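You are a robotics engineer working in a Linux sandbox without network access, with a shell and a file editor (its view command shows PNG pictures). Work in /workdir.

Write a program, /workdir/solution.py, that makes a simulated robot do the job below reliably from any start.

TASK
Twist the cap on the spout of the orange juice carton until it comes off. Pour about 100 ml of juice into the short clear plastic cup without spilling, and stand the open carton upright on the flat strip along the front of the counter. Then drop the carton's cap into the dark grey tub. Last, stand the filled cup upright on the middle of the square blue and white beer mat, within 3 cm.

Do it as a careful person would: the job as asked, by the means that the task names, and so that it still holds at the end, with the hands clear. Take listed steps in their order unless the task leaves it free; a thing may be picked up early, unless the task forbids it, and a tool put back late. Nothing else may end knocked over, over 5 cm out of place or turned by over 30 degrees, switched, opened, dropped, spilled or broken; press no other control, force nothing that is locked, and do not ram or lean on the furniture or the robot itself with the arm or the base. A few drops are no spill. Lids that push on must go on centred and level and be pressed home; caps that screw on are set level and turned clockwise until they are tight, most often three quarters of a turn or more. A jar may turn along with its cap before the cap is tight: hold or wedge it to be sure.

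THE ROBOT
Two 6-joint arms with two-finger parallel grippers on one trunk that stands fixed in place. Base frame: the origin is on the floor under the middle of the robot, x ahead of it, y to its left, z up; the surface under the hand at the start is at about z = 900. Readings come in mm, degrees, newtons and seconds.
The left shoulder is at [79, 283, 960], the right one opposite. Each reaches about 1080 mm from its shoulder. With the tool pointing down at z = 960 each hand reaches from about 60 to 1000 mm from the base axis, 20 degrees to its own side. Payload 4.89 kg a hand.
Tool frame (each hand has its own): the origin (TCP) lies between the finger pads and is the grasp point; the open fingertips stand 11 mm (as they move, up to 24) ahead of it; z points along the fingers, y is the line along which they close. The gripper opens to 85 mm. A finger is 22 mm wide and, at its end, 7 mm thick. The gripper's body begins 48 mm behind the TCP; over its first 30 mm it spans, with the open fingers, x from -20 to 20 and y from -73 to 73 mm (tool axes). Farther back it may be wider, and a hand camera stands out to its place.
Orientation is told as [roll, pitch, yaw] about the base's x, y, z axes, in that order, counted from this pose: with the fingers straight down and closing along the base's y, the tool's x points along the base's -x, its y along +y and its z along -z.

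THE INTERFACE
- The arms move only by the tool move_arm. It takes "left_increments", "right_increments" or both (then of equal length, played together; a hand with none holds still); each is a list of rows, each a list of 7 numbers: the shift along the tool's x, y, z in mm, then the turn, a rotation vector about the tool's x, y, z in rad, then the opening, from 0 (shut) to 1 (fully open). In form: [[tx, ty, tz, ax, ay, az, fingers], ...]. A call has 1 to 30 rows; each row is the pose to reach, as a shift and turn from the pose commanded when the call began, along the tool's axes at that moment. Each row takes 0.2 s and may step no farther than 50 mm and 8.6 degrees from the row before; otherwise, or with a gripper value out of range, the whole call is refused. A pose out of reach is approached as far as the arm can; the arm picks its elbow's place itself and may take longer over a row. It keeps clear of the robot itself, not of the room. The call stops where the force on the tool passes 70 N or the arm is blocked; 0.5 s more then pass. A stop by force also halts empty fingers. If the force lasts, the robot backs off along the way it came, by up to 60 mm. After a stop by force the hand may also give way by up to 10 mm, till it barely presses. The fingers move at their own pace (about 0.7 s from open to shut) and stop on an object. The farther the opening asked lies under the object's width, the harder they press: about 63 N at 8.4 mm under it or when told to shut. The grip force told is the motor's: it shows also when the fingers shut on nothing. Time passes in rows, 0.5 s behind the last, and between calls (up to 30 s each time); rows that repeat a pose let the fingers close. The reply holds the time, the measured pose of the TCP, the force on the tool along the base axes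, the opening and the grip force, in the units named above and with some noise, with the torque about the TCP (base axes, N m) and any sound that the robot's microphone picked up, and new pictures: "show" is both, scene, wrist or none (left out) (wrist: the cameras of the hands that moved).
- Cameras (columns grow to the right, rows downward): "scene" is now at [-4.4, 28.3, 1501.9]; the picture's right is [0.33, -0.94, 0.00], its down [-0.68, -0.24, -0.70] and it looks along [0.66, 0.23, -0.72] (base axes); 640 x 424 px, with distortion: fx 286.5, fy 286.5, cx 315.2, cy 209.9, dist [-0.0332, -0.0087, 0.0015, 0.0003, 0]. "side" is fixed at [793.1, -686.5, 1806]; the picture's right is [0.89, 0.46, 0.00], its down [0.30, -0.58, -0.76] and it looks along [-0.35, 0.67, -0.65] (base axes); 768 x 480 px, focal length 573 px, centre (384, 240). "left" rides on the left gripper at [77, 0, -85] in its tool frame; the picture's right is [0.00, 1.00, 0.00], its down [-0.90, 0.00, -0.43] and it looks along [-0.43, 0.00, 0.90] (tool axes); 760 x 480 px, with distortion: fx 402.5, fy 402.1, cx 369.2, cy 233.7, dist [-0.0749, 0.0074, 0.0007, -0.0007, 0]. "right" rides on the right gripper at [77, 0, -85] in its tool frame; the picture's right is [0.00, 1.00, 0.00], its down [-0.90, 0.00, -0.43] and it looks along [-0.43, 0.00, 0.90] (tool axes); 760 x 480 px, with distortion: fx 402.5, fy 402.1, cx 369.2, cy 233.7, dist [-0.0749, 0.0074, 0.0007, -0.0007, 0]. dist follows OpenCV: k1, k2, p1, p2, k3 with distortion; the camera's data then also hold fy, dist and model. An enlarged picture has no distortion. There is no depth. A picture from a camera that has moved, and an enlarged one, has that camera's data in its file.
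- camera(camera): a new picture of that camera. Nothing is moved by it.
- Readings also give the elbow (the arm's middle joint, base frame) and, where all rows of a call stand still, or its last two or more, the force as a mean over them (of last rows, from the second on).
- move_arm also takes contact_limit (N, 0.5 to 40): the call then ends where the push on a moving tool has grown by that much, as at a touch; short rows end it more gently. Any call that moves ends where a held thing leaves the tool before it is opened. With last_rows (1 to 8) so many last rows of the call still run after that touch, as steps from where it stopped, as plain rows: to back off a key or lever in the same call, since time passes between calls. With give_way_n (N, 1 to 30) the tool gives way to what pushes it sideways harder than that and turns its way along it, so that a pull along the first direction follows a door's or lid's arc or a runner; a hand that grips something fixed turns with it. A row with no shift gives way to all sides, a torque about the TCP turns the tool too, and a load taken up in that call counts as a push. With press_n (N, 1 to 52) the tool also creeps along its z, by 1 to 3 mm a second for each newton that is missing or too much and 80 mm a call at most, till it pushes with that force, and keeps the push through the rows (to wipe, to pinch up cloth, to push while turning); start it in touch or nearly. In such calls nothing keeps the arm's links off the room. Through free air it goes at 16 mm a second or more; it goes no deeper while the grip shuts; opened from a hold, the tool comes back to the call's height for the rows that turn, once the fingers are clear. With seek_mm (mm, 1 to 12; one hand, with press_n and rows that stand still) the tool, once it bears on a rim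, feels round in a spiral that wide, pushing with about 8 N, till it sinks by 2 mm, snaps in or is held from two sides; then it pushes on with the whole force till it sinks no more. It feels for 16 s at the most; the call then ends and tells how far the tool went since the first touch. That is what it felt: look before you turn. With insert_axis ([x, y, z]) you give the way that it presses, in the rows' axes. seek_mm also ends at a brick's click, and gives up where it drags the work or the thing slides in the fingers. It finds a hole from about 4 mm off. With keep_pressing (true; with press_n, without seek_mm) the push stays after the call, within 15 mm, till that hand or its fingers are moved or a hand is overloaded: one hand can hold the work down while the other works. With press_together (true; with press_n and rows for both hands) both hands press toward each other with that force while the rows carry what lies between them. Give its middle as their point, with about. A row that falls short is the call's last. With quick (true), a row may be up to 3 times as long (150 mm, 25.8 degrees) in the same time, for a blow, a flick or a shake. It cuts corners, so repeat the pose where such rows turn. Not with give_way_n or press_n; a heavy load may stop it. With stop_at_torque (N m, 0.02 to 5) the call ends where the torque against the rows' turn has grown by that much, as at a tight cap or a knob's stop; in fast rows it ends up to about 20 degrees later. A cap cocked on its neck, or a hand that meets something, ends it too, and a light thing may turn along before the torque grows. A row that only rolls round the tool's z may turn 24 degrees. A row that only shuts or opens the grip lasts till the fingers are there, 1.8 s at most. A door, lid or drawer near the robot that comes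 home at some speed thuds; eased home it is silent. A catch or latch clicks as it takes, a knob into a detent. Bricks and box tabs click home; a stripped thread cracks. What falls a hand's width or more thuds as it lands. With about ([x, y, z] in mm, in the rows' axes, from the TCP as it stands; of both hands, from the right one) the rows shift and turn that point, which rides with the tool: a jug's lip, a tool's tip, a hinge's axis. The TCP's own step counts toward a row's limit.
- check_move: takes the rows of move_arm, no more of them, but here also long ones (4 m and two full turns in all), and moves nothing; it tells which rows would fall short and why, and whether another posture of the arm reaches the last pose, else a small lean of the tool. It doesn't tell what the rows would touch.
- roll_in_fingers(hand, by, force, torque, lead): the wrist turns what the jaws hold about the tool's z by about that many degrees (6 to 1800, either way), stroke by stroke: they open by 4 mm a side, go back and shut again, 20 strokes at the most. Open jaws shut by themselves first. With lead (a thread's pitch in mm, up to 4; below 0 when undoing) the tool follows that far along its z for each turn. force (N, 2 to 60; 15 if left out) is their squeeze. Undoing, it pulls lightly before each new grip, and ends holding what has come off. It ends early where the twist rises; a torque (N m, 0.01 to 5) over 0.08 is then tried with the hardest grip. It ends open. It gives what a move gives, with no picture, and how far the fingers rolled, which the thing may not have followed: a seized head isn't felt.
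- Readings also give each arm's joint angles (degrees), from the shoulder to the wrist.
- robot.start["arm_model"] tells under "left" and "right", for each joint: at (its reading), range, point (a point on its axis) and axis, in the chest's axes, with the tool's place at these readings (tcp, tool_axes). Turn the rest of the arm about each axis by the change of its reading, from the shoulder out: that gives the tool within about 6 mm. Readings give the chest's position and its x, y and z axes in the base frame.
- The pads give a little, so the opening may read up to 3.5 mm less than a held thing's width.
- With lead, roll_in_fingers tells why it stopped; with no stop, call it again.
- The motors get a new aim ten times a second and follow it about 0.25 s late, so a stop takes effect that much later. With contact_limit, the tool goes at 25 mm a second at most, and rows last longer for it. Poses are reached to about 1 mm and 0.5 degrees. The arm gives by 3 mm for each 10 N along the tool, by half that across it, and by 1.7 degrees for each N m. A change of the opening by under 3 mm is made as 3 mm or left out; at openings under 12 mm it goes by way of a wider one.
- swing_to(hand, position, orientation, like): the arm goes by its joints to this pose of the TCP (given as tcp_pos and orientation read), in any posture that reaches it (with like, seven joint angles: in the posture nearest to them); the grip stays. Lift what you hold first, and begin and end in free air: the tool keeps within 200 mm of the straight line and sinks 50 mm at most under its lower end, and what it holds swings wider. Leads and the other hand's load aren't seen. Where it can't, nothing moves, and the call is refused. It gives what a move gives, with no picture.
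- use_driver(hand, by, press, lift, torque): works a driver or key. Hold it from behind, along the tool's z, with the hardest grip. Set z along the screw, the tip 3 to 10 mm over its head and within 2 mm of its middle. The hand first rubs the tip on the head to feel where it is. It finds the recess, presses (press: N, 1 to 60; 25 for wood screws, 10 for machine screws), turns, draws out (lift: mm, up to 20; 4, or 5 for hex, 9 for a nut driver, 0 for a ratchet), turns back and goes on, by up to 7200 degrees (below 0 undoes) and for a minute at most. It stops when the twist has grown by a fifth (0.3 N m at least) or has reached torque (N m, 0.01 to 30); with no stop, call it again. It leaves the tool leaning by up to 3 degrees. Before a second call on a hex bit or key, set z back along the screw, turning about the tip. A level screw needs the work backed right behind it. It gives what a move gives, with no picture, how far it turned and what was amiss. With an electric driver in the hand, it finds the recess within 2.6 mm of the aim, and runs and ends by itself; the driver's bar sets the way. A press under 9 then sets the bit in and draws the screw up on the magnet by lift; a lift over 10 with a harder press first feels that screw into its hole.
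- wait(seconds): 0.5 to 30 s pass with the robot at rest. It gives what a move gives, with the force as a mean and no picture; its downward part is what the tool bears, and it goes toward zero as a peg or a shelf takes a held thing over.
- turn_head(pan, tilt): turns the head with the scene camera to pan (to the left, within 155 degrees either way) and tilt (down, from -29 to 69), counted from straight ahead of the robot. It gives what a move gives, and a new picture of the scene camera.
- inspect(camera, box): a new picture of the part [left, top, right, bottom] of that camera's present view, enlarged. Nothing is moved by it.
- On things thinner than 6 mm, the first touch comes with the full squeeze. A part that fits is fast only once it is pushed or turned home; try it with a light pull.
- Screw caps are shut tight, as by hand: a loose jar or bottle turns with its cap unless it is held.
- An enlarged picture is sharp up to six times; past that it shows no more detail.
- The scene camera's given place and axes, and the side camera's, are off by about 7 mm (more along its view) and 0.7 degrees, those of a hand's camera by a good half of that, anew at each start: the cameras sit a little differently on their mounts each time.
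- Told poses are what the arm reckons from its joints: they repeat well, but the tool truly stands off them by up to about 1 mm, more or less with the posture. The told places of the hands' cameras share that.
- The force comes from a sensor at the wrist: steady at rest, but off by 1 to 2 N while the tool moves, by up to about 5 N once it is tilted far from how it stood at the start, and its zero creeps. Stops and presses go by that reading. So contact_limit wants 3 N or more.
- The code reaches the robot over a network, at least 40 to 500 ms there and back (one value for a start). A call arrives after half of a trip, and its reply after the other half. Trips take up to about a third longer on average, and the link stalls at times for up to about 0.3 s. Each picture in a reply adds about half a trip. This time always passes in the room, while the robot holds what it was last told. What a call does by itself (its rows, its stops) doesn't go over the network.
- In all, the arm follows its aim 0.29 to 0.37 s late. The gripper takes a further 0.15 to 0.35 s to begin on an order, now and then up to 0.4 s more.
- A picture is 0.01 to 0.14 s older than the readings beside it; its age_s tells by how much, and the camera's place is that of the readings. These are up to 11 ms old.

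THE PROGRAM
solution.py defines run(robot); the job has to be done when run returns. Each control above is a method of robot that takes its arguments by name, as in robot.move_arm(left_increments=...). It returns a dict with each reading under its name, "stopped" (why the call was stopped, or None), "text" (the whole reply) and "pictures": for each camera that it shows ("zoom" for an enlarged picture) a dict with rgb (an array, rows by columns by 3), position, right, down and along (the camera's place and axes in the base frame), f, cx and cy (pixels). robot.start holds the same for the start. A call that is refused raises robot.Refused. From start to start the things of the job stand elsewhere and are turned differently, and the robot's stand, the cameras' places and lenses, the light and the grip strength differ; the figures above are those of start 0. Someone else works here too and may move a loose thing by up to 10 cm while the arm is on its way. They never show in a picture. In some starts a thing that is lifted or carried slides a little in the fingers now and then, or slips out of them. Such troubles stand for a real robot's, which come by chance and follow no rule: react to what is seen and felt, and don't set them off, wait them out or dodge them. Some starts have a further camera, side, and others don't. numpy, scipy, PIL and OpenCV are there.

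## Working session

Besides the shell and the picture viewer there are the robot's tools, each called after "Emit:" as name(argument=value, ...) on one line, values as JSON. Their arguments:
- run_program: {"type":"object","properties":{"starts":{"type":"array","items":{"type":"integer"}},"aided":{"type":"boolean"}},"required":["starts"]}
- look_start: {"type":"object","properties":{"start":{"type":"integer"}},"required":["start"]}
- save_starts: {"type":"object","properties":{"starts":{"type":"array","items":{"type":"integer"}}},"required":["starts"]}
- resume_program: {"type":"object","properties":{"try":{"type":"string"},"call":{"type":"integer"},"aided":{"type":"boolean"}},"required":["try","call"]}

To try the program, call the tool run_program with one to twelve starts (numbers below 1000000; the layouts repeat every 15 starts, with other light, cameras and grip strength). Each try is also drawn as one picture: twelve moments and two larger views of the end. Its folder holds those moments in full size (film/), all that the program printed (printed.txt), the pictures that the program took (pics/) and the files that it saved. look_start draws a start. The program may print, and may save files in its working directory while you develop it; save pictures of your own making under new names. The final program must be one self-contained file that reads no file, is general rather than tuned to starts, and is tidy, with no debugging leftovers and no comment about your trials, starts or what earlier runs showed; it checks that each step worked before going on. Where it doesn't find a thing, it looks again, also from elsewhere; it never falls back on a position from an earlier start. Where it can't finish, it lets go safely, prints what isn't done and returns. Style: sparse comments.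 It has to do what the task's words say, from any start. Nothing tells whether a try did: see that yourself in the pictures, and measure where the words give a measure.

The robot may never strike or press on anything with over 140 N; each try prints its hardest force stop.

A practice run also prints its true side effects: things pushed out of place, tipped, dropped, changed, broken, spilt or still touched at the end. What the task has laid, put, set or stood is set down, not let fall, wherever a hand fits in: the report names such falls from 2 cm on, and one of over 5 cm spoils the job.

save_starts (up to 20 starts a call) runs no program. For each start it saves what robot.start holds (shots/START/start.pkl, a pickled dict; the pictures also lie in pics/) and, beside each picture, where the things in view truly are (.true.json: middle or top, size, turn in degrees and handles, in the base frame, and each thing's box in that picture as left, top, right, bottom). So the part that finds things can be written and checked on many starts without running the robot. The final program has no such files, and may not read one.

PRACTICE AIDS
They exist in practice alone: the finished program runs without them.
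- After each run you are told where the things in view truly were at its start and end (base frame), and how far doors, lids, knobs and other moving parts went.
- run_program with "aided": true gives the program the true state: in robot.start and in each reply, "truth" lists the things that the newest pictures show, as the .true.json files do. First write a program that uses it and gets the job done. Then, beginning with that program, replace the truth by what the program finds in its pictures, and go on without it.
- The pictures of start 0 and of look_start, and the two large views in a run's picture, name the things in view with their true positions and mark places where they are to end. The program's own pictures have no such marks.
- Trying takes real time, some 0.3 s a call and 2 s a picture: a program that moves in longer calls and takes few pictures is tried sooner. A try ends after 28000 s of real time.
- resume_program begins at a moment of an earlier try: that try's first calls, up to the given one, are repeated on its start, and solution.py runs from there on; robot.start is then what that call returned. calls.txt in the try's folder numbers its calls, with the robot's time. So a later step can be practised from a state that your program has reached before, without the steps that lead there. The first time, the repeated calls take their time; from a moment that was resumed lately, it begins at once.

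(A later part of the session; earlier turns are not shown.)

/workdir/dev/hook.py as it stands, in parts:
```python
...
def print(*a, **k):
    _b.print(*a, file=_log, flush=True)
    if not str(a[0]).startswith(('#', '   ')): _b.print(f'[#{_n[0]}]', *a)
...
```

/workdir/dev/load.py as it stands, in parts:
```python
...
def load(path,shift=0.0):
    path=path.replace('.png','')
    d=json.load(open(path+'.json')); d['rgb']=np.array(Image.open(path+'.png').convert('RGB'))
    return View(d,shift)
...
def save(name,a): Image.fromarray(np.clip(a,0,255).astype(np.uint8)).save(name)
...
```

Emit:
run_program(starts=[124,125,126,127,128,129,130,131,132,133,134,135])

```text
start 124: the program ran to its end; ended at 366 s after 182 calls; force stops 0; side effects: none; picture: runs/033_start124/film.png
truly, at the start (base frame, mm): juice carton middle [515.0, 163.0, 1016.0], turned 39.0 degrees; plastic cup middle [994.0, 248.0, 933.0], turned -90.0 degrees; counter front strip top [410.0, -300.0, 900.0], turned -90.0 degrees; lid middle [515.0, 163.0, 1131.0], turned 39.0 degrees; scrap tub middle [504.0, 504.0, 938.0], turned -15.0 degrees; beer mat middle [434.0, -129.0, 901.0], turned -80.0 degrees; crown cap middle [490.0, 490.0, 907.0], turned -15.0 degrees; crown cap middle [523.0, 499.0, 907.0], turned -15.0 degrees; crown cap middle [499.0, 523.0, 907.0], turned -15.0 degrees; small block middle [610.0, 530.0, 922.0], turned -76.0 degrees
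truly, at the end (base frame, mm): juice carton middle [445.0, -364.0, 1016.0], turned -31.0 degrees; plastic cup middle [443.0, -126.0, 940.0], turned -134.0 degrees; counter front strip top [410.0, -300.0, 900.0], turned -90.0 degrees; lid middle [501.0, 503.0, 916.0], turned -69.0 degrees; scrap tub middle [504.0, 504.0, 938.0], turned -15.0 degrees; beer mat middle [434.0, -129.0, 901.0], turned -80.0 degrees; small block middle [610.0, 530.0, 922.0], turned -76.0 degrees; crown cap middle [499.0, 523.0, 907.0], turned -15.0 degrees
truly, parts that move: sugar syrup pump slides from 0 (shut) to 13 (open) mm: -0 at the start, -0 to -0 on the way, -0 at the end; second lane key slides from 0 (shut) to 5 (open) mm: -0 at the start, -0 to -0 on the way, -0 at the end; first lane key slides from 0 (shut) to 5 (open) mm: -0 at the start, -0 to -0 on the way, -0 at the end; third lane key slides from 0 (shut) to 5 (open) mm: -0 at the start, -0 to -0 on the way, -0 at the end; first cup carrier slides from 0 (shut) to 395 (open) mm: 0 at the start, 0 to 0 on the way, 0 at the end; second cup carrier slides from 0 (shut) to 368 (open) mm: 0 at the start, 0 to 0 on the way, 0 at the end; third cup carrier slides from 0 (shut) to 318 (open) mm: 0 at the start, 0 to 0 on the way, 0 at the end; main switch turns from 0 (shut) to 90 (open) degrees: 0 at the start, 0 to 0 on the way, 0 at the end
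Poured about 101 ml.
The cup stands 8 mm from the middle of the mat.
Done.

start 125: the program ran to its end; ended at 445 s after 220 calls; force stops 0; side effects: none; picture: runs/033_start125/film.png
truly, at the start (base frame, mm): juice carton middle [463.0, 182.0, 1016.0], turned 97.0 degrees; plastic cup middle [944.0, 248.0, 933.0], turned -90.0 degrees; counter front strip top [360.0, -300.0, 900.0], turned -90.0 degrees; lid middle [463.0, 182.0, 1131.0], turned 97.0 degrees; scrap tub middle [366.0, 571.0, 938.0], turned 116.0 degrees; beer mat middle [400.0, -84.0, 901.0], turned 36.0 degrees; small block middle [596.0, 460.0, 922.0], turned -76.0 degrees; crown cap middle [355.0, 554.0, 907.0], turned 116.0 degrees; crown cap middle [386.0, 570.0, 907.0], turned 116.0 degrees
truly, at the end (base frame, mm): juice carton middle [401.0, -583.0, 1016.0], turned -65.0 degrees; plastic cup middle [414.0, -82.0, 940.0], turned -79.0 degrees; counter front strip top [360.0, -300.0, 900.0], turned -90.0 degrees; lid middle [360.0, 594.0, 916.0], turned -122.0 degrees; scrap tub middle [366.0, 571.0, 938.0], turned 116.0 degrees; beer mat middle [400.0, -84.0, 901.0], turned 36.0 degrees; small block middle [596.0, 460.0, 922.0], turned -76.0 degrees; crown cap middle [386.0, 570.0, 907.0], turned 116.0 degrees; crown cap middle [359.0, 553.0, 907.0], turned 111.0 degrees; crown cap middle [358.0, 593.0, 907.0], turned 119.0 degrees
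truly, parts that move: sugar syrup pump slides from 0 (shut) to 13 (open) mm: -0 at the start, -0 to -0 on the way, -0 at the end; first lane key slides from 0 (shut) to 5 (open) mm: -0 at the start, -0 to -0 on the way, -0 at the end; second lane key slides from 0 (shut) to 5 (open) mm: -0 at the start, -0 to -0 on the way, -0 at the end; third lane key slides from 0 (shut) to 5 (open) mm: -0 at the start, -0 to -0 on the way, -0 at the end; first cup carrier slides from 0 (shut) to 395 (open) mm: 0 at the start, 0 to 0 on the way, 0 at the end; second cup carrier slides from 0 (shut) to 368 (open) mm: 0 at the start, 0 to 0 on the way, 0 at the end; third cup carrier slides from 0 (shut) to 318 (open) mm: 0 at the start, 0 to 0 on the way, 0 at the end; fourth lane key slides from 0 (shut) to 5 (open) mm: -0 at the start, -0 to -0 on the way, -0 at the end
Poured about 103 ml.
The cup stands 13 mm from the middle of the mat.
Done.

start 126: the program ran to its end; ended at 373 s after 171 calls; force stops 0; side effects: none; picture: runs/033_start126/film.png
truly, at the start (base frame, mm): juice carton middle [464.0, 202.0, 1016.0], turned 64.0 degrees; plastic cup middle [994.0, 248.0, 933.0], turned -90.0 degrees; counter front strip top [410.0, -300.0, 900.0], turned -90.0 degrees; lid middle [464.0, 202.0, 1131.0], turned 64.0 degrees; scrap tub middle [357.0, 428.0, 938.0], turned 88.0 degrees; beer mat middle [383.0, -82.0, 901.0], turned 168.0 degrees; small block middle [495.0, 460.0, 922.0], turned -76.0 degrees; crown cap middle [374.0, 418.0, 907.0], turned 88.0 degrees; crown cap middle [339.0, 418.0, 907.0], turned 88.0 degrees; crown cap middle [358.0, 448.0, 907.0], turned 88.0 degrees
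truly, at the end (base frame, mm): juice carton middle [422.0, -300.0, 1016.0], turned -21.0 degrees; plastic cup middle [386.0, -81.0, 940.0], turned -135.0 degrees; counter front strip top [410.0, -300.0, 900.0], turned -90.0 degrees; lid middle [341.0, 436.0, 918.0], turned 9.0 degrees; scrap tub middle [357.0, 428.0, 938.0], turned 88.0 degrees; beer mat middle [383.0, -82.0, 901.0], turned 168.0 degrees; small block middle [495.0, 460.0, 922.0], turned -76.0 degrees; crown cap middle [362.0, 450.0, 907.0], turned 93.0 degrees; sugar syrup pump middle [822.0, 800.0, 1115.0], slid to -0.0 (shut 0.0, open 13.0)
truly, parts that move: sugar syrup pump slides from 0 (shut) to 13 (open) mm: -0 at the start, -0 to -0 on the way, -0 at the end; second lane key slides from 0 (shut) to 5 (open) mm: -0 at the start, -0 to -0 on the way, -0 at the end; first lane key slides from 0 (shut) to 5 (open) mm: -0 at the start, -0 to -0 on the way, -0 at the end; third lane key slides from 0 (shut) to 5 (open) mm: -0 at the start, -0 to -0 on the way, -0 at the end; first cup carrier slides from 0 (shut) to 395 (open) mm: 0 at the start, 0 to 0 on the way, 0 at the end; second cup carrier slides from 0 (shut) to 368 (open) mm: 0 at the start, 0 to 0 on the way, 0 at the end; third cup carrier slides from 0 (shut) to 318 (open) mm: 0 at the start, 0 to 0 on the way, 0 at the end; main switch turns from 0 (shut) to 90 (open) degrees: 0 at the start, 0 to 0 on the way, 0 at the end
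Poured about 104 ml.
The cup stands 3 mm from the middle of the mat.
Done.

start 127: the program ran to its end; ended at 336 s after 191 calls; force stops 0; side effects: none; picture: runs/033_start127/film.png
truly, at the start (base frame, mm): juice carton middle [400.0, 155.0, 1016.0], turned -53.0 degrees; plastic cup middle [994.0, 248.0, 933.0], turned -90.0 degrees; counter front strip top [410.0, -300.0, 900.0], turned -90.0 degrees; lid middle [400.0, 155.0, 1131.0], turned -53.0 degrees; scrap tub middle [457.0, 541.0, 938.0], turned 158.0 degrees; beer mat middle [500.0, -259.0, 901.0], turned -109.0 degrees
truly, at the end (base frame, mm): juice carton middle [421.0, -521.0, 1016.0], turned -145.0 degrees; plastic cup middle [502.0, -258.0, 940.0], turned -136.0 degrees; counter front strip top [410.0, -300.0, 900.0], turned -90.0 degrees; lid middle [453.0, 540.0, 916.0], turned -162.0 degrees; scrap tub middle [457.0, 541.0, 938.0], turned 158.0 degrees; beer mat middle [500.0, -259.0, 901.0], turned -109.0 degrees; small block middle [610.0, 503.0, 922.0], turned -76.0 degrees; sugar syrup pump middle [822.0, 800.0, 1115.0], slid to -0.0 (shut 0.0, open 13.0)
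truly, parts that move: sugar syrup pump slides from 0 (shut) to 13 (open) mm: -0 at the start, -0 to -0 on the way, -0 at the end; second lane key slides from 0 (shut) to 5 (open) mm: -0 at the start, -0 to -0 on the way, -0 at the end; first lane key slides from 0 (shut) to 5 (open) mm: -0 at the start, -0 to -0 on the way, -0 at the end; third lane key slides from 0 (shut) to 5 (open) mm: -0 at the start, -0 to -0 on the way, -0 at the end; first cup carrier slides from 0 (shut) to 395 (open) mm: 0 at the start, 0 to 0 on the way, 0 at the end; second cup carrier slides from 0 (shut) to 368 (open) mm: 0 at the start, 0 to 0 on the way, 0 at the end; third cup carrier slides from 0 (shut) to 318 (open) mm: 0 at the start, 0 to 0 on the way, 0 at the end; main switch turns from 0 (shut) to 90 (open) degrees: 0 at the start, 0 to 0 on the way, 0 at the end
Poured about 101 ml.
The cup stands 2 mm from the middle of the mat.
Done.

start 128: the program ran to its end; ended at 348 s after 182 calls; force stops 0; side effects: none; picture: runs/033_start128/film.png
truly, at the start (base frame, mm): juice carton middle [522.0, 181.0, 1016.0], turned -22.0 degrees; plastic cup middle [994.0, 298.0, 933.0], turned -90.0 degrees; counter front strip top [410.0, -250.0, 900.0], turned -90.0 degrees; lid middle [522.0, 181.0, 1131.0], turned -22.0 degrees; scrap tub middle [417.0, 348.0, 938.0], turned 62.0 degrees; beer mat middle [361.0, 140.0, 901.0], turned 34.0 degrees; crown cap middle [397.0, 347.0, 907.0], turned 62.0 degrees; crown cap middle [428.0, 331.0, 907.0], turned 62.0 degrees; crown cap middle [426.0, 366.0, 907.0], turned 62.0 degrees; small block middle [492.0, 510.0, 922.0], turned -76.0 degrees
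truly, at the end (base frame, mm): juice carton middle [439.0, -360.0, 1016.0], turned -121.0 degrees; plastic cup middle [357.0, 145.0, 940.0], turned -67.0 degrees; counter front strip top [410.0, -250.0, 900.0], turned -90.0 degrees; lid middle [416.0, 348.0, 916.0], turned 173.0 degrees; scrap tub middle [417.0, 348.0, 938.0], turned 62.0 degrees; beer mat middle [361.0, 140.0, 901.0], turned 34.0 degrees; small block middle [492.0, 510.0, 922.0], turned -76.0 degrees; crown cap middle [426.0, 366.0, 907.0], turned 62.0 degrees; crown cap middle [428.0, 331.0, 907.0], turned 62.0 degrees; crown cap middle [397.0, 347.0, 907.0], turned 62.0 degrees
truly, parts that move: second lane key slides from 0 (shut) to 5 (open) mm: -0 at the start, -0 to -0 on the way, -0 at the end; first lane key slides from 0 (shut) to 5 (open) mm: -0 at the start, -0 to -0 on the way, -0 at the end; third lane key slides from 0 (shut) to 5 (open) mm: -0 at the start, -0 to -0 on the way, -0 at the end; first cup carrier slides from 0 (shut) to 395 (open) mm: 0 at the start, 0 to 0 on the way, 0 at the end; second cup carrier slides from 0 (shut) to 368 (open) mm: 0 at the start, 0 to 0 on the way, 0 at the end; third cup carrier slides from 0 (shut) to 318 (open) mm: 0 at the start, 0 to 0 on the way, 0 at the end; sugar syrup pump slides from 0 (shut) to 13 (open) mm: -0 at the start, -0 to -0 on the way, -0 at the end; main switch turns from 0 (shut) to 90 (open) degrees: 0 at the start, 0 to 0 on the way, 0 at the end
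Poured about 100 ml.
The cup stands 7 mm from the middle of the mat.
Done.

start 129: the program ran to its end; ended at 405 s after 205 calls; force stops 0; side effects: none; picture: runs/033_start129/film.png
truly, at the start (base frame, mm): juice carton middle [441.0, 222.0, 1016.0], turned 27.0 degrees; plastic cup middle [994.0, 298.0, 933.0], turned -90.0 degrees; counter front strip top [410.0, -250.0, 900.0], turned -90.0 degrees; lid middle [441.0, 222.0, 1131.0], turned 27.0 degrees; scrap tub middle [439.0, 392.0, 938.0], turned -1.0 degrees; beer mat middle [476.0, -212.0, 901.0], turned 3.0 degrees
truly, at the end (base frame, mm): juice carton middle [420.0, -738.0, 1016.0], turned -72.0 degrees; plastic cup middle [482.0, -200.0, 940.0], turned -172.0 degrees; counter front strip top [410.0, -250.0, 900.0], turned -90.0 degrees; lid middle [437.0, 392.0, 916.0], turned -90.0 degrees; scrap tub middle [439.0, 392.0, 938.0], turned -1.0 degrees; beer mat middle [476.0, -212.0, 901.0], turned 3.0 degrees; small block middle [560.0, 510.0, 922.0], turned -76.0 degrees; crown cap middle [459.0, 392.0, 907.0], turned -1.0 degrees; crown cap middle [429.0, 409.0, 907.0], turned -1.0 degrees; crown cap middle [429.0, 375.0, 907.0], turned -1.0 degrees
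truly, parts that move: second lane key slides from 0 (shut) to 5 (open) mm: -0 at the start, -0 to -0 on the way, -0 at the end; first lane key slides from 0 (shut) to 5 (open) mm: -0 at the start, -0 to -0 on the way, -0 at the end; third lane key slides from 0 (shut) to 5 (open) mm: -0 at the start, -0 to -0 on the way, -0 at the end; first cup carrier slides from 0 (shut) to 395 (open) mm: 0 at the start, 0 to 0 on the way, -0 at the end; second cup carrier slides from 0 (shut) to 368 (open) mm: 0 at the start, 0 to 0 on the way, 0 at the end; third cup carrier slides from 0 (shut) to 318 (open) mm: 0 at the start, 0 to 0 on the way, 0 at the end; fourth cup carrier slides from 0 (shut) to 319 (open) mm: 0 at the start, 0 to 0 on the way, 0 at the end; sixth cup carrier slides from 0 (shut) to 377 (open) mm: 0 at the start, 0 to 0 on the way, 0 at the end
Poured about 94 ml.
The cup stands 12 mm from the middle of the mat.
Done.

start 130: the program ran to its end; ended at 394 s after 180 calls; force stops 0; side effects: none; picture: runs/033_start130/film.png
truly, at the start (base frame, mm): juice carton middle [441.0, 220.0, 1016.0], turned -58.0 degrees; plastic cup middle [944.0, 248.0, 933.0], turned -90.0 degrees; counter front strip top [360.0, -300.0, 900.0], turned -90.0 degrees; lid middle [441.0, 220.0, 1131.0], turned -58.0 degrees; scrap tub middle [427.0, 507.0, 938.0], turned -7.0 degrees; beer mat middle [434.0, 80.0, 901.0], turned -88.0 degrees; crown cap middle [415.0, 491.0, 907.0], turned -7.0 degrees; crown cap middle [447.0, 505.0, 907.0], turned -7.0 degrees; crown cap middle [419.0, 525.0, 907.0], turned -7.0 degrees
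truly, at the end (base frame, mm): juice carton middle [338.0, 280.0, 1016.0], turned -22.0 degrees; plastic cup middle [434.0, 78.0, 940.0], turned -98.0 degrees; counter front strip top [360.0, -300.0, 900.0], turned -90.0 degrees; lid middle [424.0, 509.0, 916.0], turned 162.0 degrees; scrap tub middle [427.0, 507.0, 938.0], turned -7.0 degrees; beer mat middle [434.0, 80.0, 901.0], turned -88.0 degrees; crown cap middle [448.0, 504.0, 907.0], turned -7.0 degrees; crown cap middle [415.0, 491.0, 907.0], turned -7.0 degrees; crown cap middle [419.0, 525.0, 907.0], turned -7.0 degrees; small block middle [656.0, 460.0, 922.0], turned -76.0 degrees
truly, parts that move: sugar syrup pump slides from 0 (shut) to 13 (open) mm: -0 at the start, -0 to -0 on the way, -0 at the end; first lane key slides from 0 (shut) to 5 (open) mm: -0 at the start, -0 to -0 on the way, -0 at the end; second lane key slides from 0 (shut) to 5 (open) mm: -0 at the start, -0 to -0 on the way, -0 at the end; third lane key slides from 0 (shut) to 5 (open) mm: -0 at the start, -0 to -0 on the way, -0 at the end; first cup carrier slides from 0 (shut) to 395 (open) mm: 0 at the start, 0 to 0 on the way, 0 at the end; second cup carrier slides from 0 (shut) to 368 (open) mm: 0 at the start, 0 to 0 on the way, 0 at the end; third cup carrier slides from 0 (shut) to 318 (open) mm: 0 at the start, 0 to 0 on the way, 0 at the end
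Poured about 101 ml.
The cup stands 1 mm from the middle of the mat.
Done.

start 131: the program ran to its end; ended at 382 s after 168 calls; force stops 0; side effects: none; picture: runs/033_start131/film.png
truly, at the start (base frame, mm): juice carton middle [424.0, 216.0, 1016.0], turned 120.0 degrees; plastic cup middle [994.0, 248.0, 933.0], turned -90.0 degrees; counter front strip top [410.0, -300.0, 900.0], turned -90.0 degrees; lid middle [424.0, 216.0, 1131.0], turned 120.0 degrees; scrap tub middle [357.0, 408.0, 938.0], turned 47.0 degrees; beer mat middle [494.0, -60.0, 901.0], turned -105.0 degrees; crown cap middle [363.0, 389.0, 907.0], turned 47.0 degrees; crown cap middle [371.0, 423.0, 907.0], turned 47.0 degrees; crown cap middle [338.0, 412.0, 907.0], turned 47.0 degrees; small block middle [534.0, 460.0, 922.0], turned -76.0 degrees
truly, at the end (base frame, mm): juice carton middle [401.0, -259.0, 1016.0], turned 75.0 degrees; plastic cup middle [488.0, -58.0, 940.0], turned -128.0 degrees; counter front strip top [410.0, -300.0, 900.0], turned -90.0 degrees; lid middle [335.0, 405.0, 915.0], turned -15.0 degrees; scrap tub middle [357.0, 408.0, 938.0], turned 47.0 degrees; beer mat middle [494.0, -60.0, 901.0], turned -105.0 degrees; small block middle [534.0, 460.0, 922.0], turned -76.0 degrees; crown cap middle [372.0, 422.0, 907.0], turned 49.0 degrees; crown cap middle [364.0, 389.0, 907.0], turned 46.0 degrees; crown cap middle [337.0, 413.0, 907.0], turned 46.0 degrees
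truly, parts that move: sugar syrup pump slides from 0 (shut) to 13 (open) mm: -0 at the start, -0 to -0 on the way, -0 at the end; first lane key slides from 0 (shut) to 5 (open) mm: -0 at the start, -0 to -0 on the way, -0 at the end; second lane key slides from 0 (shut) to 5 (open) mm: -0 at the start, -0 to -0 on the way, -0 at the end; third lane key slides from 0 (shut) to 5 (open) mm: -0 at the start, -0 to -0 on the way, -0 at the end; first cup carrier slides from 0 (shut) to 395 (open) mm: 0 at the start, 0 to 0 on the way, 0 at the end; second cup carrier slides from 0 (shut) to 368 (open) mm: 0 at the start, 0 to 0 on the way, 0 at the end; third cup carrier slides from 0 (shut) to 318 (open) mm: 0 at the start, 0 to 0 on the way, 0 at the end; main switch turns from 0 (shut) to 90 (open) degrees: 0 at the start, 0 to 0 on the way, 0 at the end
Poured about 96 ml.
The cup stands 7 mm from the middle of the mat.
Done.

start 132: the program ran to its end; ended at 369 s after 179 calls; force stops 0; side effects: none; picture: runs/033_start132/film.png
truly, at the start (base frame, mm): juice carton middle [398.0, 151.0, 1016.0], turned 155.0 degrees; plastic cup middle [994.0, 248.0, 933.0], turned -90.0 degrees; counter front strip top [410.0, -300.0, 900.0], turned -90.0 degrees; lid middle [398.0, 151.0, 1131.0], turned 155.0 degrees; scrap tub middle [437.0, 493.0, 938.0], turned 12.0 degrees; beer mat middle [464.0, -196.0, 901.0], turned -119.0 degrees; crown cap middle [431.0, 474.0, 907.0], turned 12.0 degrees; crown cap middle [457.0, 497.0, 907.0], turned 12.0 degrees; crown cap middle [424.0, 508.0, 907.0], turned 12.0 degrees
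truly, at the end (base frame, mm): juice carton middle [419.0, -618.0, 1016.0], turned 21.0 degrees; plastic cup middle [467.0, -192.0, 940.0], turned -135.0 degrees; counter front strip top [410.0, -300.0, 900.0], turned -90.0 degrees; lid middle [434.0, 491.0, 916.0], turned 13.0 degrees; scrap tub middle [437.0, 493.0, 938.0], turned 12.0 degrees; beer mat middle [464.0, -196.0, 901.0], turned -119.0 degrees; small block middle [610.0, 532.0, 922.0], turned -76.0 degrees; crown cap middle [424.0, 508.0, 907.0], turned 12.0 degrees; sugar syrup pump middle [822.0, 800.0, 1115.0], slid to -0.0 (shut 0.0, open 13.0)
truly, parts that move: sugar syrup pump slides from 0 (shut) to 13 (open) mm: -0 at the start, -0 to -0 on the way, -0 at the end; second lane key slides from 0 (shut) to 5 (open) mm: -0 at the start, -0 to -0 on the way, -0 at the end; first lane key slides from 0 (shut) to 5 (open) mm: -0 at the start, -0 to -0 on the way, -0 at the end; third lane key slides from 0 (shut) to 5 (open) mm: -0 at the start, -0 to -0 on the way, -0 at the end; first cup carrier slides from 0 (shut) to 395 (open) mm: 0 at the start, 0 to 0 on the way, 0 at the end; second cup carrier slides from 0 (shut) to 368 (open) mm: 0 at the start, 0 to 0 on the way, 0 at the end; third cup carrier slides from 0 (shut) to 318 (open) mm: 0 at the start, 0 to 0 on the way, 0 at the end; main switch turns from 0 (shut) to 90 (open) degrees: 0 at the start, 0 to 0 on the way, 0 at the end
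Poured about 101 ml.
The cup stands 4 mm from the middle of the mat.
Done.

start 133: the program ran to its end; ended at 357 s after 176 calls; force stops 0; side effects: none; picture: runs/033_start133/film.png
truly, at the start (base frame, mm): juice carton middle [393.0, 198.0, 1016.0], turned -179.0 degrees; plastic cup middle [994.0, 248.0, 933.0], turned -90.0 degrees; counter front strip top [410.0, -300.0, 900.0], turned -90.0 degrees; lid middle [393.0, 198.0, 1131.0], turned -179.0 degrees; scrap tub middle [499.0, 406.0, 938.0], turned 64.0 degrees; beer mat middle [448.0, 14.0, 901.0], turned -125.0 degrees
truly, at the end (base frame, mm): juice carton middle [401.0, -200.0, 1016.0], turned 83.0 degrees; plastic cup middle [446.0, 17.0, 940.0], turned -124.0 degrees; counter front strip top [410.0, -300.0, 900.0], turned -90.0 degrees; lid middle [496.0, 406.0, 916.0], turned -28.0 degrees; scrap tub middle [499.0, 406.0, 938.0], turned 64.0 degrees; beer mat middle [448.0, 14.0, 901.0], turned -125.0 degrees; small block middle [610.0, 499.0, 922.0], turned -76.0 degrees; crown cap middle [508.0, 424.0, 907.0], turned 64.0 degrees; crown cap middle [510.0, 389.0, 907.0], turned 64.0 degrees; crown cap middle [479.0, 404.0, 907.0], turned 64.0 degrees
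truly, parts that move: sugar syrup pump slides from 0 (shut) to 13 (open) mm: -0 at the start, -0 to -0 on the way, -0 at the end; second lane key slides from 0 (shut) to 5 (open) mm: -0 at the start, -0 to -0 on the way, -0 at the end; first lane key slides from 0 (shut) to 5 (open) mm: -0 at the start, -0 to -0 on the way, -0 at the end; third lane key slides from 0 (shut) to 5 (open) mm: -0 at the start, -0 to -0 on the way, -0 at the end; fourth lane key slides from 0 (shut) to 5 (open) mm: -0 at the start, -0 to -0 on the way, -0 at the end; first cup carrier slides from 0 (shut) to 395 (open) mm: 0 at the start, 0 to 0 on the way, 0 at the end; second cup carrier slides from 0 (shut) to 368 (open) mm: 0 at the start, 0 to 0 on the way, 0 at the end; third cup carrier slides from 0 (shut) to 318 (open) mm: 0 at the start, 0 to 0 on the way, 0 at the end
Poured about 100 ml.
The cup stands 4 mm from the middle of the mat.
Done.

start 134: the program ran to its end; ended at 347 s after 184 calls; force stops 0; side effects: none; picture: runs/033_start134/film.png
truly, at the start (base frame, mm): juice carton middle [400.0, 193.0, 1016.0], turned -22.0 degrees; plastic cup middle [944.0, 248.0, 933.0], turned -90.0 degrees; counter front strip top [360.0, -300.0, 900.0], turned -90.0 degrees; lid middle [400.0, 193.0, 1131.0], turned -22.0 degrees; scrap tub middle [300.0, 493.0, 938.0], turned -24.0 degrees; beer mat middle [391.0, 53.0, 901.0], turned 95.0 degrees
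truly, at the end (base frame, mm): juice carton middle [338.0, 237.0, 1016.0], turned -23.0 degrees; plastic cup middle [391.0, 54.0, 940.0], turned -98.0 degrees; counter front strip top [360.0, -300.0, 900.0], turned -90.0 degrees; lid middle [277.0, 502.0, 909.0], turned -8.0 degrees; scrap tub middle [300.0, 493.0, 938.0], turned -24.0 degrees; beer mat middle [391.0, 53.0, 901.0], turned 94.0 degrees; small block middle [516.0, 460.0, 922.0], turned -76.0 degrees; crown cap middle [318.0, 485.0, 907.0], turned -24.0 degrees; crown cap middle [305.0, 513.0, 907.0], turned -25.0 degrees; crown cap middle [287.0, 476.0, 907.0], turned -29.0 degrees
truly, parts that move: sugar syrup pump slides from 0 (shut) to 13 (open) mm: -0 at the start, -0 to -0 on the way, -0 at the end; second lane key slides from 0 (shut) to 5 (open) mm: -0 at the start, -0 to -0 on the way, -0 at the end; first lane key slides from 0 (shut) to 5 (open) mm: -0 at the start, -0 to -0 on the way, -0 at the end; third lane key slides from 0 (shut) to 5 (open) mm: -0 at the start, -0 to -0 on the way, -0 at the end; first cup carrier slides from 0 (shut) to 395 (open) mm: 0 at the start, 0 to 0 on the way, -0 at the end; second cup carrier slides from 0 (shut) to 368 (open) mm: 0 at the start, 0 to 0 on the way, 0 at the end; third cup carrier slides from 0 (shut) to 318 (open) mm: 0 at the start, 0 to 0 on the way, 0 at the end; main switch turns from 0 (shut) to 90 (open) degrees: 0 at the start, 0 to 0 on the way, 0 at the end
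Poured about 98 ml.
The cup stands 2 mm from the middle of the mat.
Done.

start 135: the program ran to its end; ended at 383 s after 178 calls; force stops 0; side effects: none; picture: runs/033_start135/film.png
truly, at the start (base frame, mm): juice carton middle [463.0, 150.0, 1016.0], turned -69.0 degrees; plastic cup middle [944.0, 248.0, 933.0], turned -90.0 degrees; counter front strip top [360.0, -300.0, 900.0], turned -90.0 degrees; lid middle [463.0, 150.0, 1131.0], turned -69.0 degrees; scrap tub middle [303.0, 469.0, 938.0], turned 64.0 degrees; beer mat middle [310.0, -140.0, 901.0], turned 140.0 degrees
truly, at the end (base frame, mm): juice carton middle [380.0, -618.0, 1016.0], turned -162.0 degrees; plastic cup middle [312.0, -134.0, 940.0], turned -144.0 degrees; counter front strip top [360.0, -300.0, 900.0], turned -90.0 degrees; lid middle [294.0, 469.0, 914.0], turned 179.0 degrees; scrap tub middle [303.0, 469.0, 938.0], turned 64.0 degrees; beer mat middle [310.0, -140.0, 901.0], turned 140.0 degrees; small block middle [560.0, 528.0, 922.0], turned -76.0 degrees; sugar syrup pump middle [772.0, 800.0, 1115.0], slid to -0.0 (shut 0.0, open 13.0); crown cap middle [313.0, 488.0, 907.0], turned 64.0 degrees
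truly, parts that move: sugar syrup pump slides from 0 (shut) to 13 (open) mm: -0 at the start, -0 to -0 on the way, -0 at the end; first lane key slides from 0 (shut) to 5 (open) mm: -0 at the start, -0 to -0 on the way, -0 at the end; third lane key slides from 0 (shut) to 5 (open) mm: -0 at the start, -0 to -0 on the way, -0 at the end; second lane key slides from 0 (shut) to 5 (open) mm: -0 at the start, -0 to -0 on the way, -0 at the end; first cup carrier slides from 0 (shut) to 395 (open) mm: 0 at the start, 0 to 0 on the way, 0 at the end; second cup carrier slides from 0 (shut) to 368 (open) mm: 0 at the start, 0 to 0 on the way, 0 at the end; third cup carrier slides from 0 (shut) to 318 (open) mm: 0 at the start, 0 to 0 on the way, 0 at the end; fifth lane key slides from 0 (shut) to 5 (open) mm: -0 at the start, -0 to -0 on the way, -0 at the end
Poured about 106 ml.
The cup stands 7 mm from the middle of the mat.
Done.
```

View /workdir/runs/033_start130/film.png

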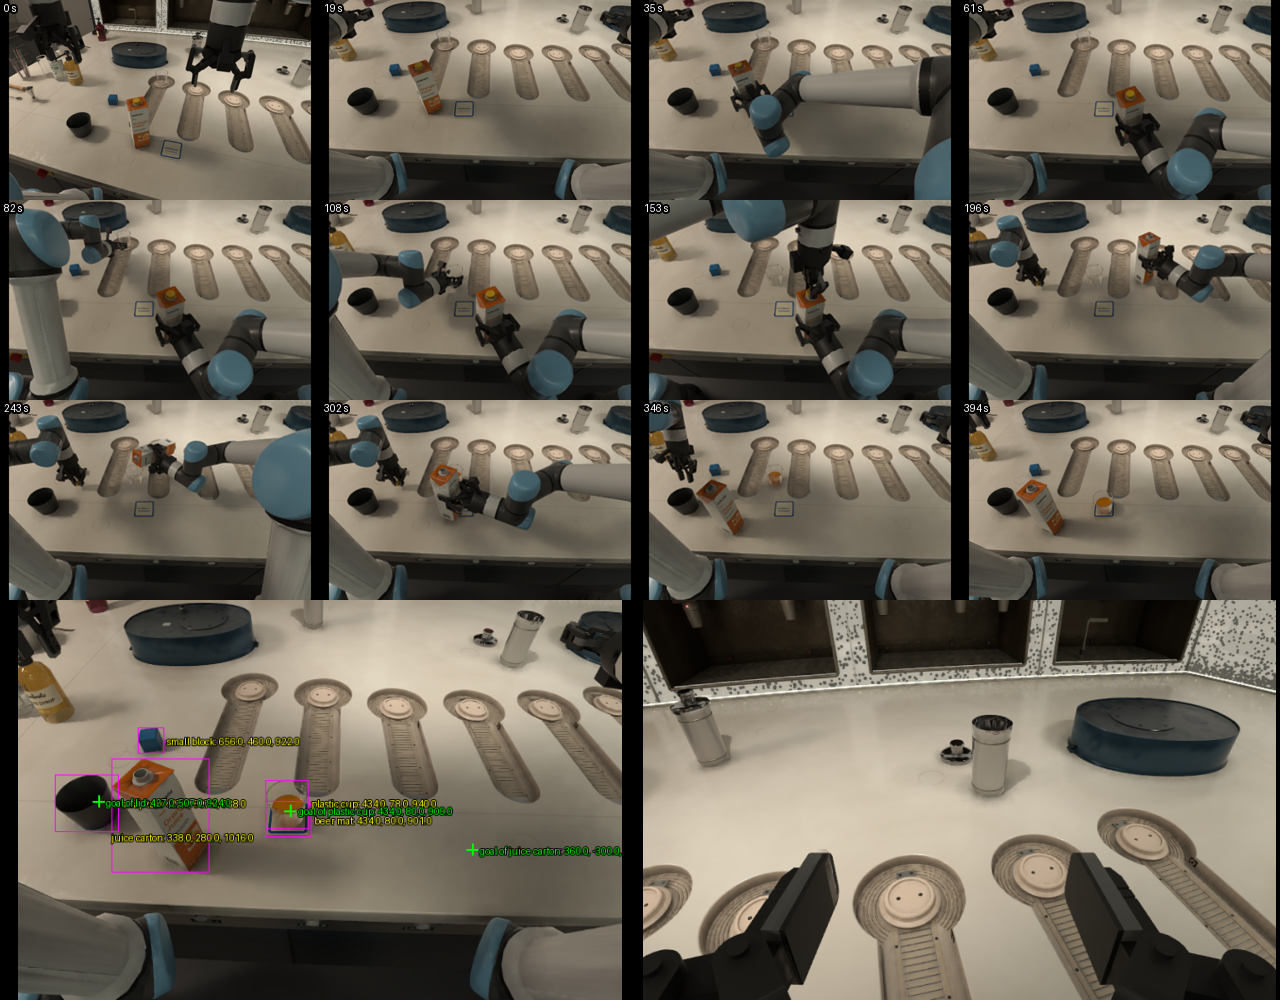

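View /workdir/runs/033_start129/film.png

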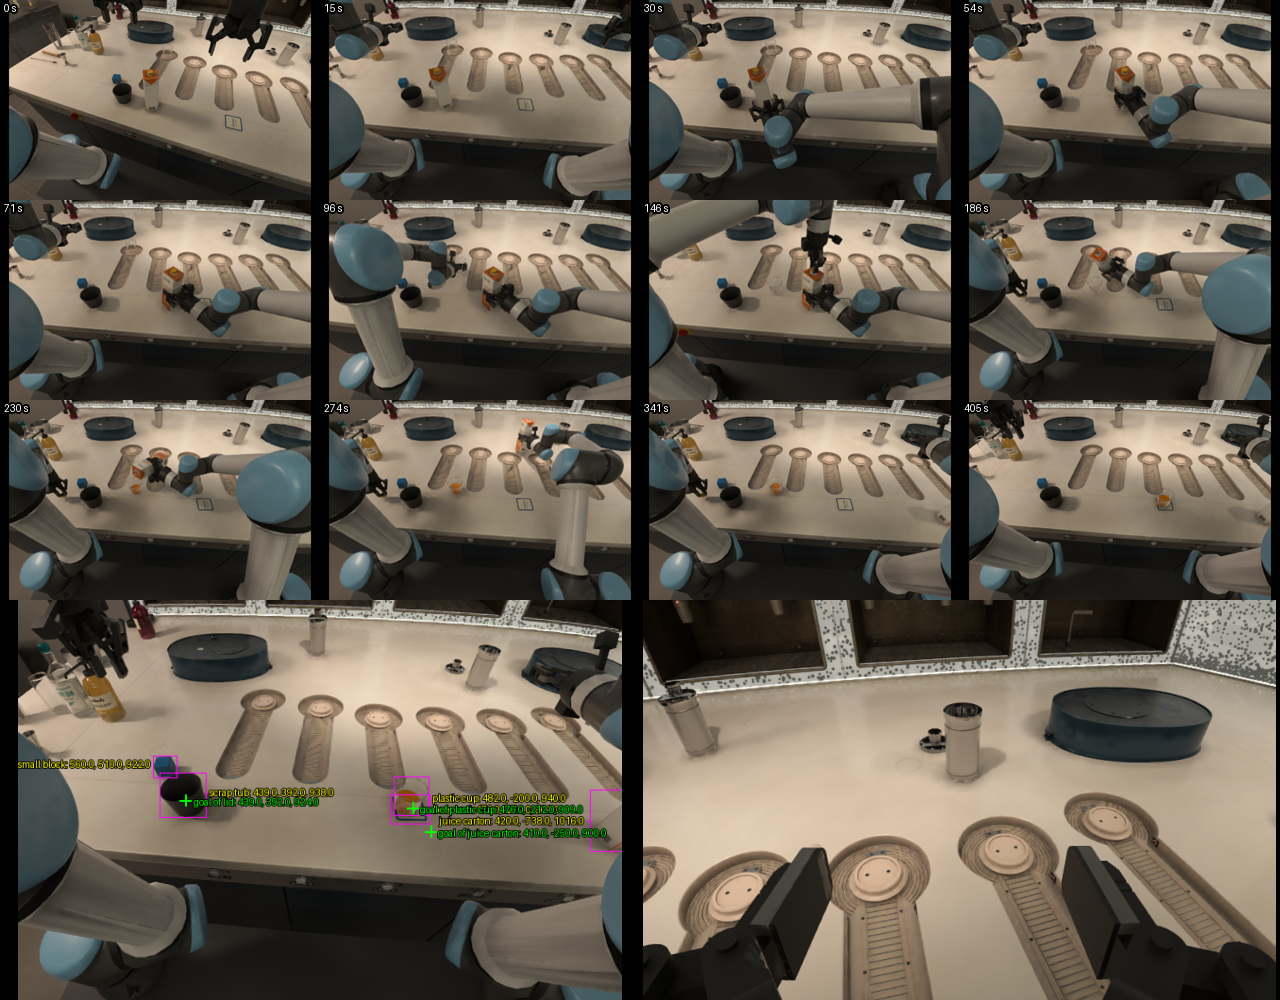

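```bash
cd /workdir; ls runs/033_start130 runs/033_start130/film; ls shots/10 shots/10/pics; python3 - <<'E'
import json,glob
for s in range(15):
    for f in sorted(glob.glob(f'shots/{s}/pics/*.true.json')):
        d=json.load(open(f))
        L=d if isinstance(d,list) else d.get('things',d)
        got=[t for t in L if 'strip' in str(t)]
        if got:
            print(s,got[0]); break
E
```

```text
runs/033_start130:
calls.txt
film
film.png
pics
printed.txt
solution.py

runs/033_start130/film:
00_0s.png
01_19s.png
02_35s.png
03_61s.png
04_82s.png
05_108s.png
06_153s.png
07_196s.png
08_243s.png
09_302s.png
10_346s.png
11_394s.png
shots/10:
pics
start.pkl

shots/10/pics:
000_left.json
000_left.png
000_left.true.json
000_right.json
000_right.png
000_right.true.json
000_scene.json
000_scene.png
000_scene.true.json
000_side.json
000_side.png
000_side.true.json
0 {'name': 'counter front strip', 'top': [360.0, -300.0, 900.0], 'size': [1900.0, 240.0], 'yaw': -90.0}
1 {'name': 'counter front strip', 'top': [410.0, -300.0, 900.0], 'size': [1900.0, 240.0], 'yaw': -90.0}
2 {'name': 'counter front strip', 'top': [360.0, -350.0, 900.0], 'size': [1900.0, 240.0], 'yaw': -90.0}
3 {'name': 'counter front strip', 'top': [410.0, -250.0, 900.0], 'size': [1900.0, 240.0], 'yaw': -90.0}
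4 {'name': 'counter front strip', 'top': [410.0, -300.0, 900.0], 'size': [1900.0, 240.0], 'yaw': -90.0}
5 {'name': 'counter front strip', 'top': [360.0, -300.0, 900.0], 'size': [1900.0, 240.0], 'yaw': -90.0}
6 {'name': 'counter front strip', 'top': [410.0, -300.0, 900.0], 'size': [1900.0, 240.0], 'yaw': -90.0}
7 {'name': 'counter front strip', 'top': [410.0, -300.0, 900.0], 'size': [1900.0, 240.0], 'yaw': -90.0}
8 {'name': 'counter front strip', 'top': [410.0, -250.0, 900.0], 'size': [1900.0, 240.0], 'yaw': -90.0}
9 {'name': 'counter front strip', 'top': [410.0, -250.0, 900.0], 'size': [1900.0, 240.0], 'yaw': -90.0}
10 {'name': 'counter front strip', 'top': [360.0, -300.0, 900.0], 'size': [1900.0, 240.0], 'yaw': -90.0}
11 {'name': 'counter front strip', 'top': [410.0, -300.0, 900.0], 'size': [1900.0, 240.0], 'yaw': -90.0}
12 {'name': 'counter front strip', 'top': [410.0, -300.0, 900.0], 'size': [1900.0, 240.0], 'yaw': -90.0}
13 {'name': 'counter front strip', 'top': [410.0, -300.0, 900.0], 'size': [1900.0, 240.0], 'yaw': -90.0}
14 {'name': 'counter front strip', 'top': [360.0, -300.0, 900.0], 'size': [1900.0, 240.0], 'yaw': -90.0}
```

```bash
cd /workdir; cmp solution.py runs/033_start130/solution.py && echo same; head -5 runs/033_start130/calls.txt; ls runs/033_start130/pics | tail -8; for d in runs/033_start*; do echo $d $(grep -ciE "slip|left the|leaves|thud|lost" $d/calls.txt); done; cat runs/033_start*/calls.txt | sed -E 's/[0-9.]+//g' | sort | uniq -c | sort -rn | head -20
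python3 - <<'E'
import glob
from PIL import Image, ImageDraw
ims=[]
for d in sorted(glob.glob('/workdir/runs/033_start*')):
    f=sorted(glob.glob(d+'/film/*.png'))[-1]
    im=Image.open(f).convert('RGB'); 
    im=im.crop((0,90,640,350)); ImageDraw.Draw(im).text((4,4),d[-3:],fill=(255,255,0)); ims.append(im)
W,H=ims[0].size
m=Image.new('RGB',(W*3,H*4))
for i,im in enumerate(ims): m.paste(im,((i%3)*W,(i//3)*H))
m.save('/tmp/ends.png')
E
```

```text
same
1 1.9 s turn_head
2 4.7 s check_move
3 6.3 s move_arm
4 10.6 s swing_to
5 10.9 s check_move
203_right.json
203_right.png
204_scene.json
204_scene.png
207_right.json
207_right.png
210_zoom.json
210_zoom.png
runs/033_start124 0
runs/033_start125 0
runs/033_start126 0
runs/033_start127 0
runs/033_start128 0
runs/033_start129 0
runs/033_start130 0
runs/033_start131 0
runs/033_start132 0
runs/033_start133 0
runs/033_start134 0
runs/033_start135 0
   1293   s move_arm
    474   s inspect
    194   s check_move
    169   s camera
     45   s swing_to
     16   s turn_head
     13   s wait
     12   s roll_in_fingers
```

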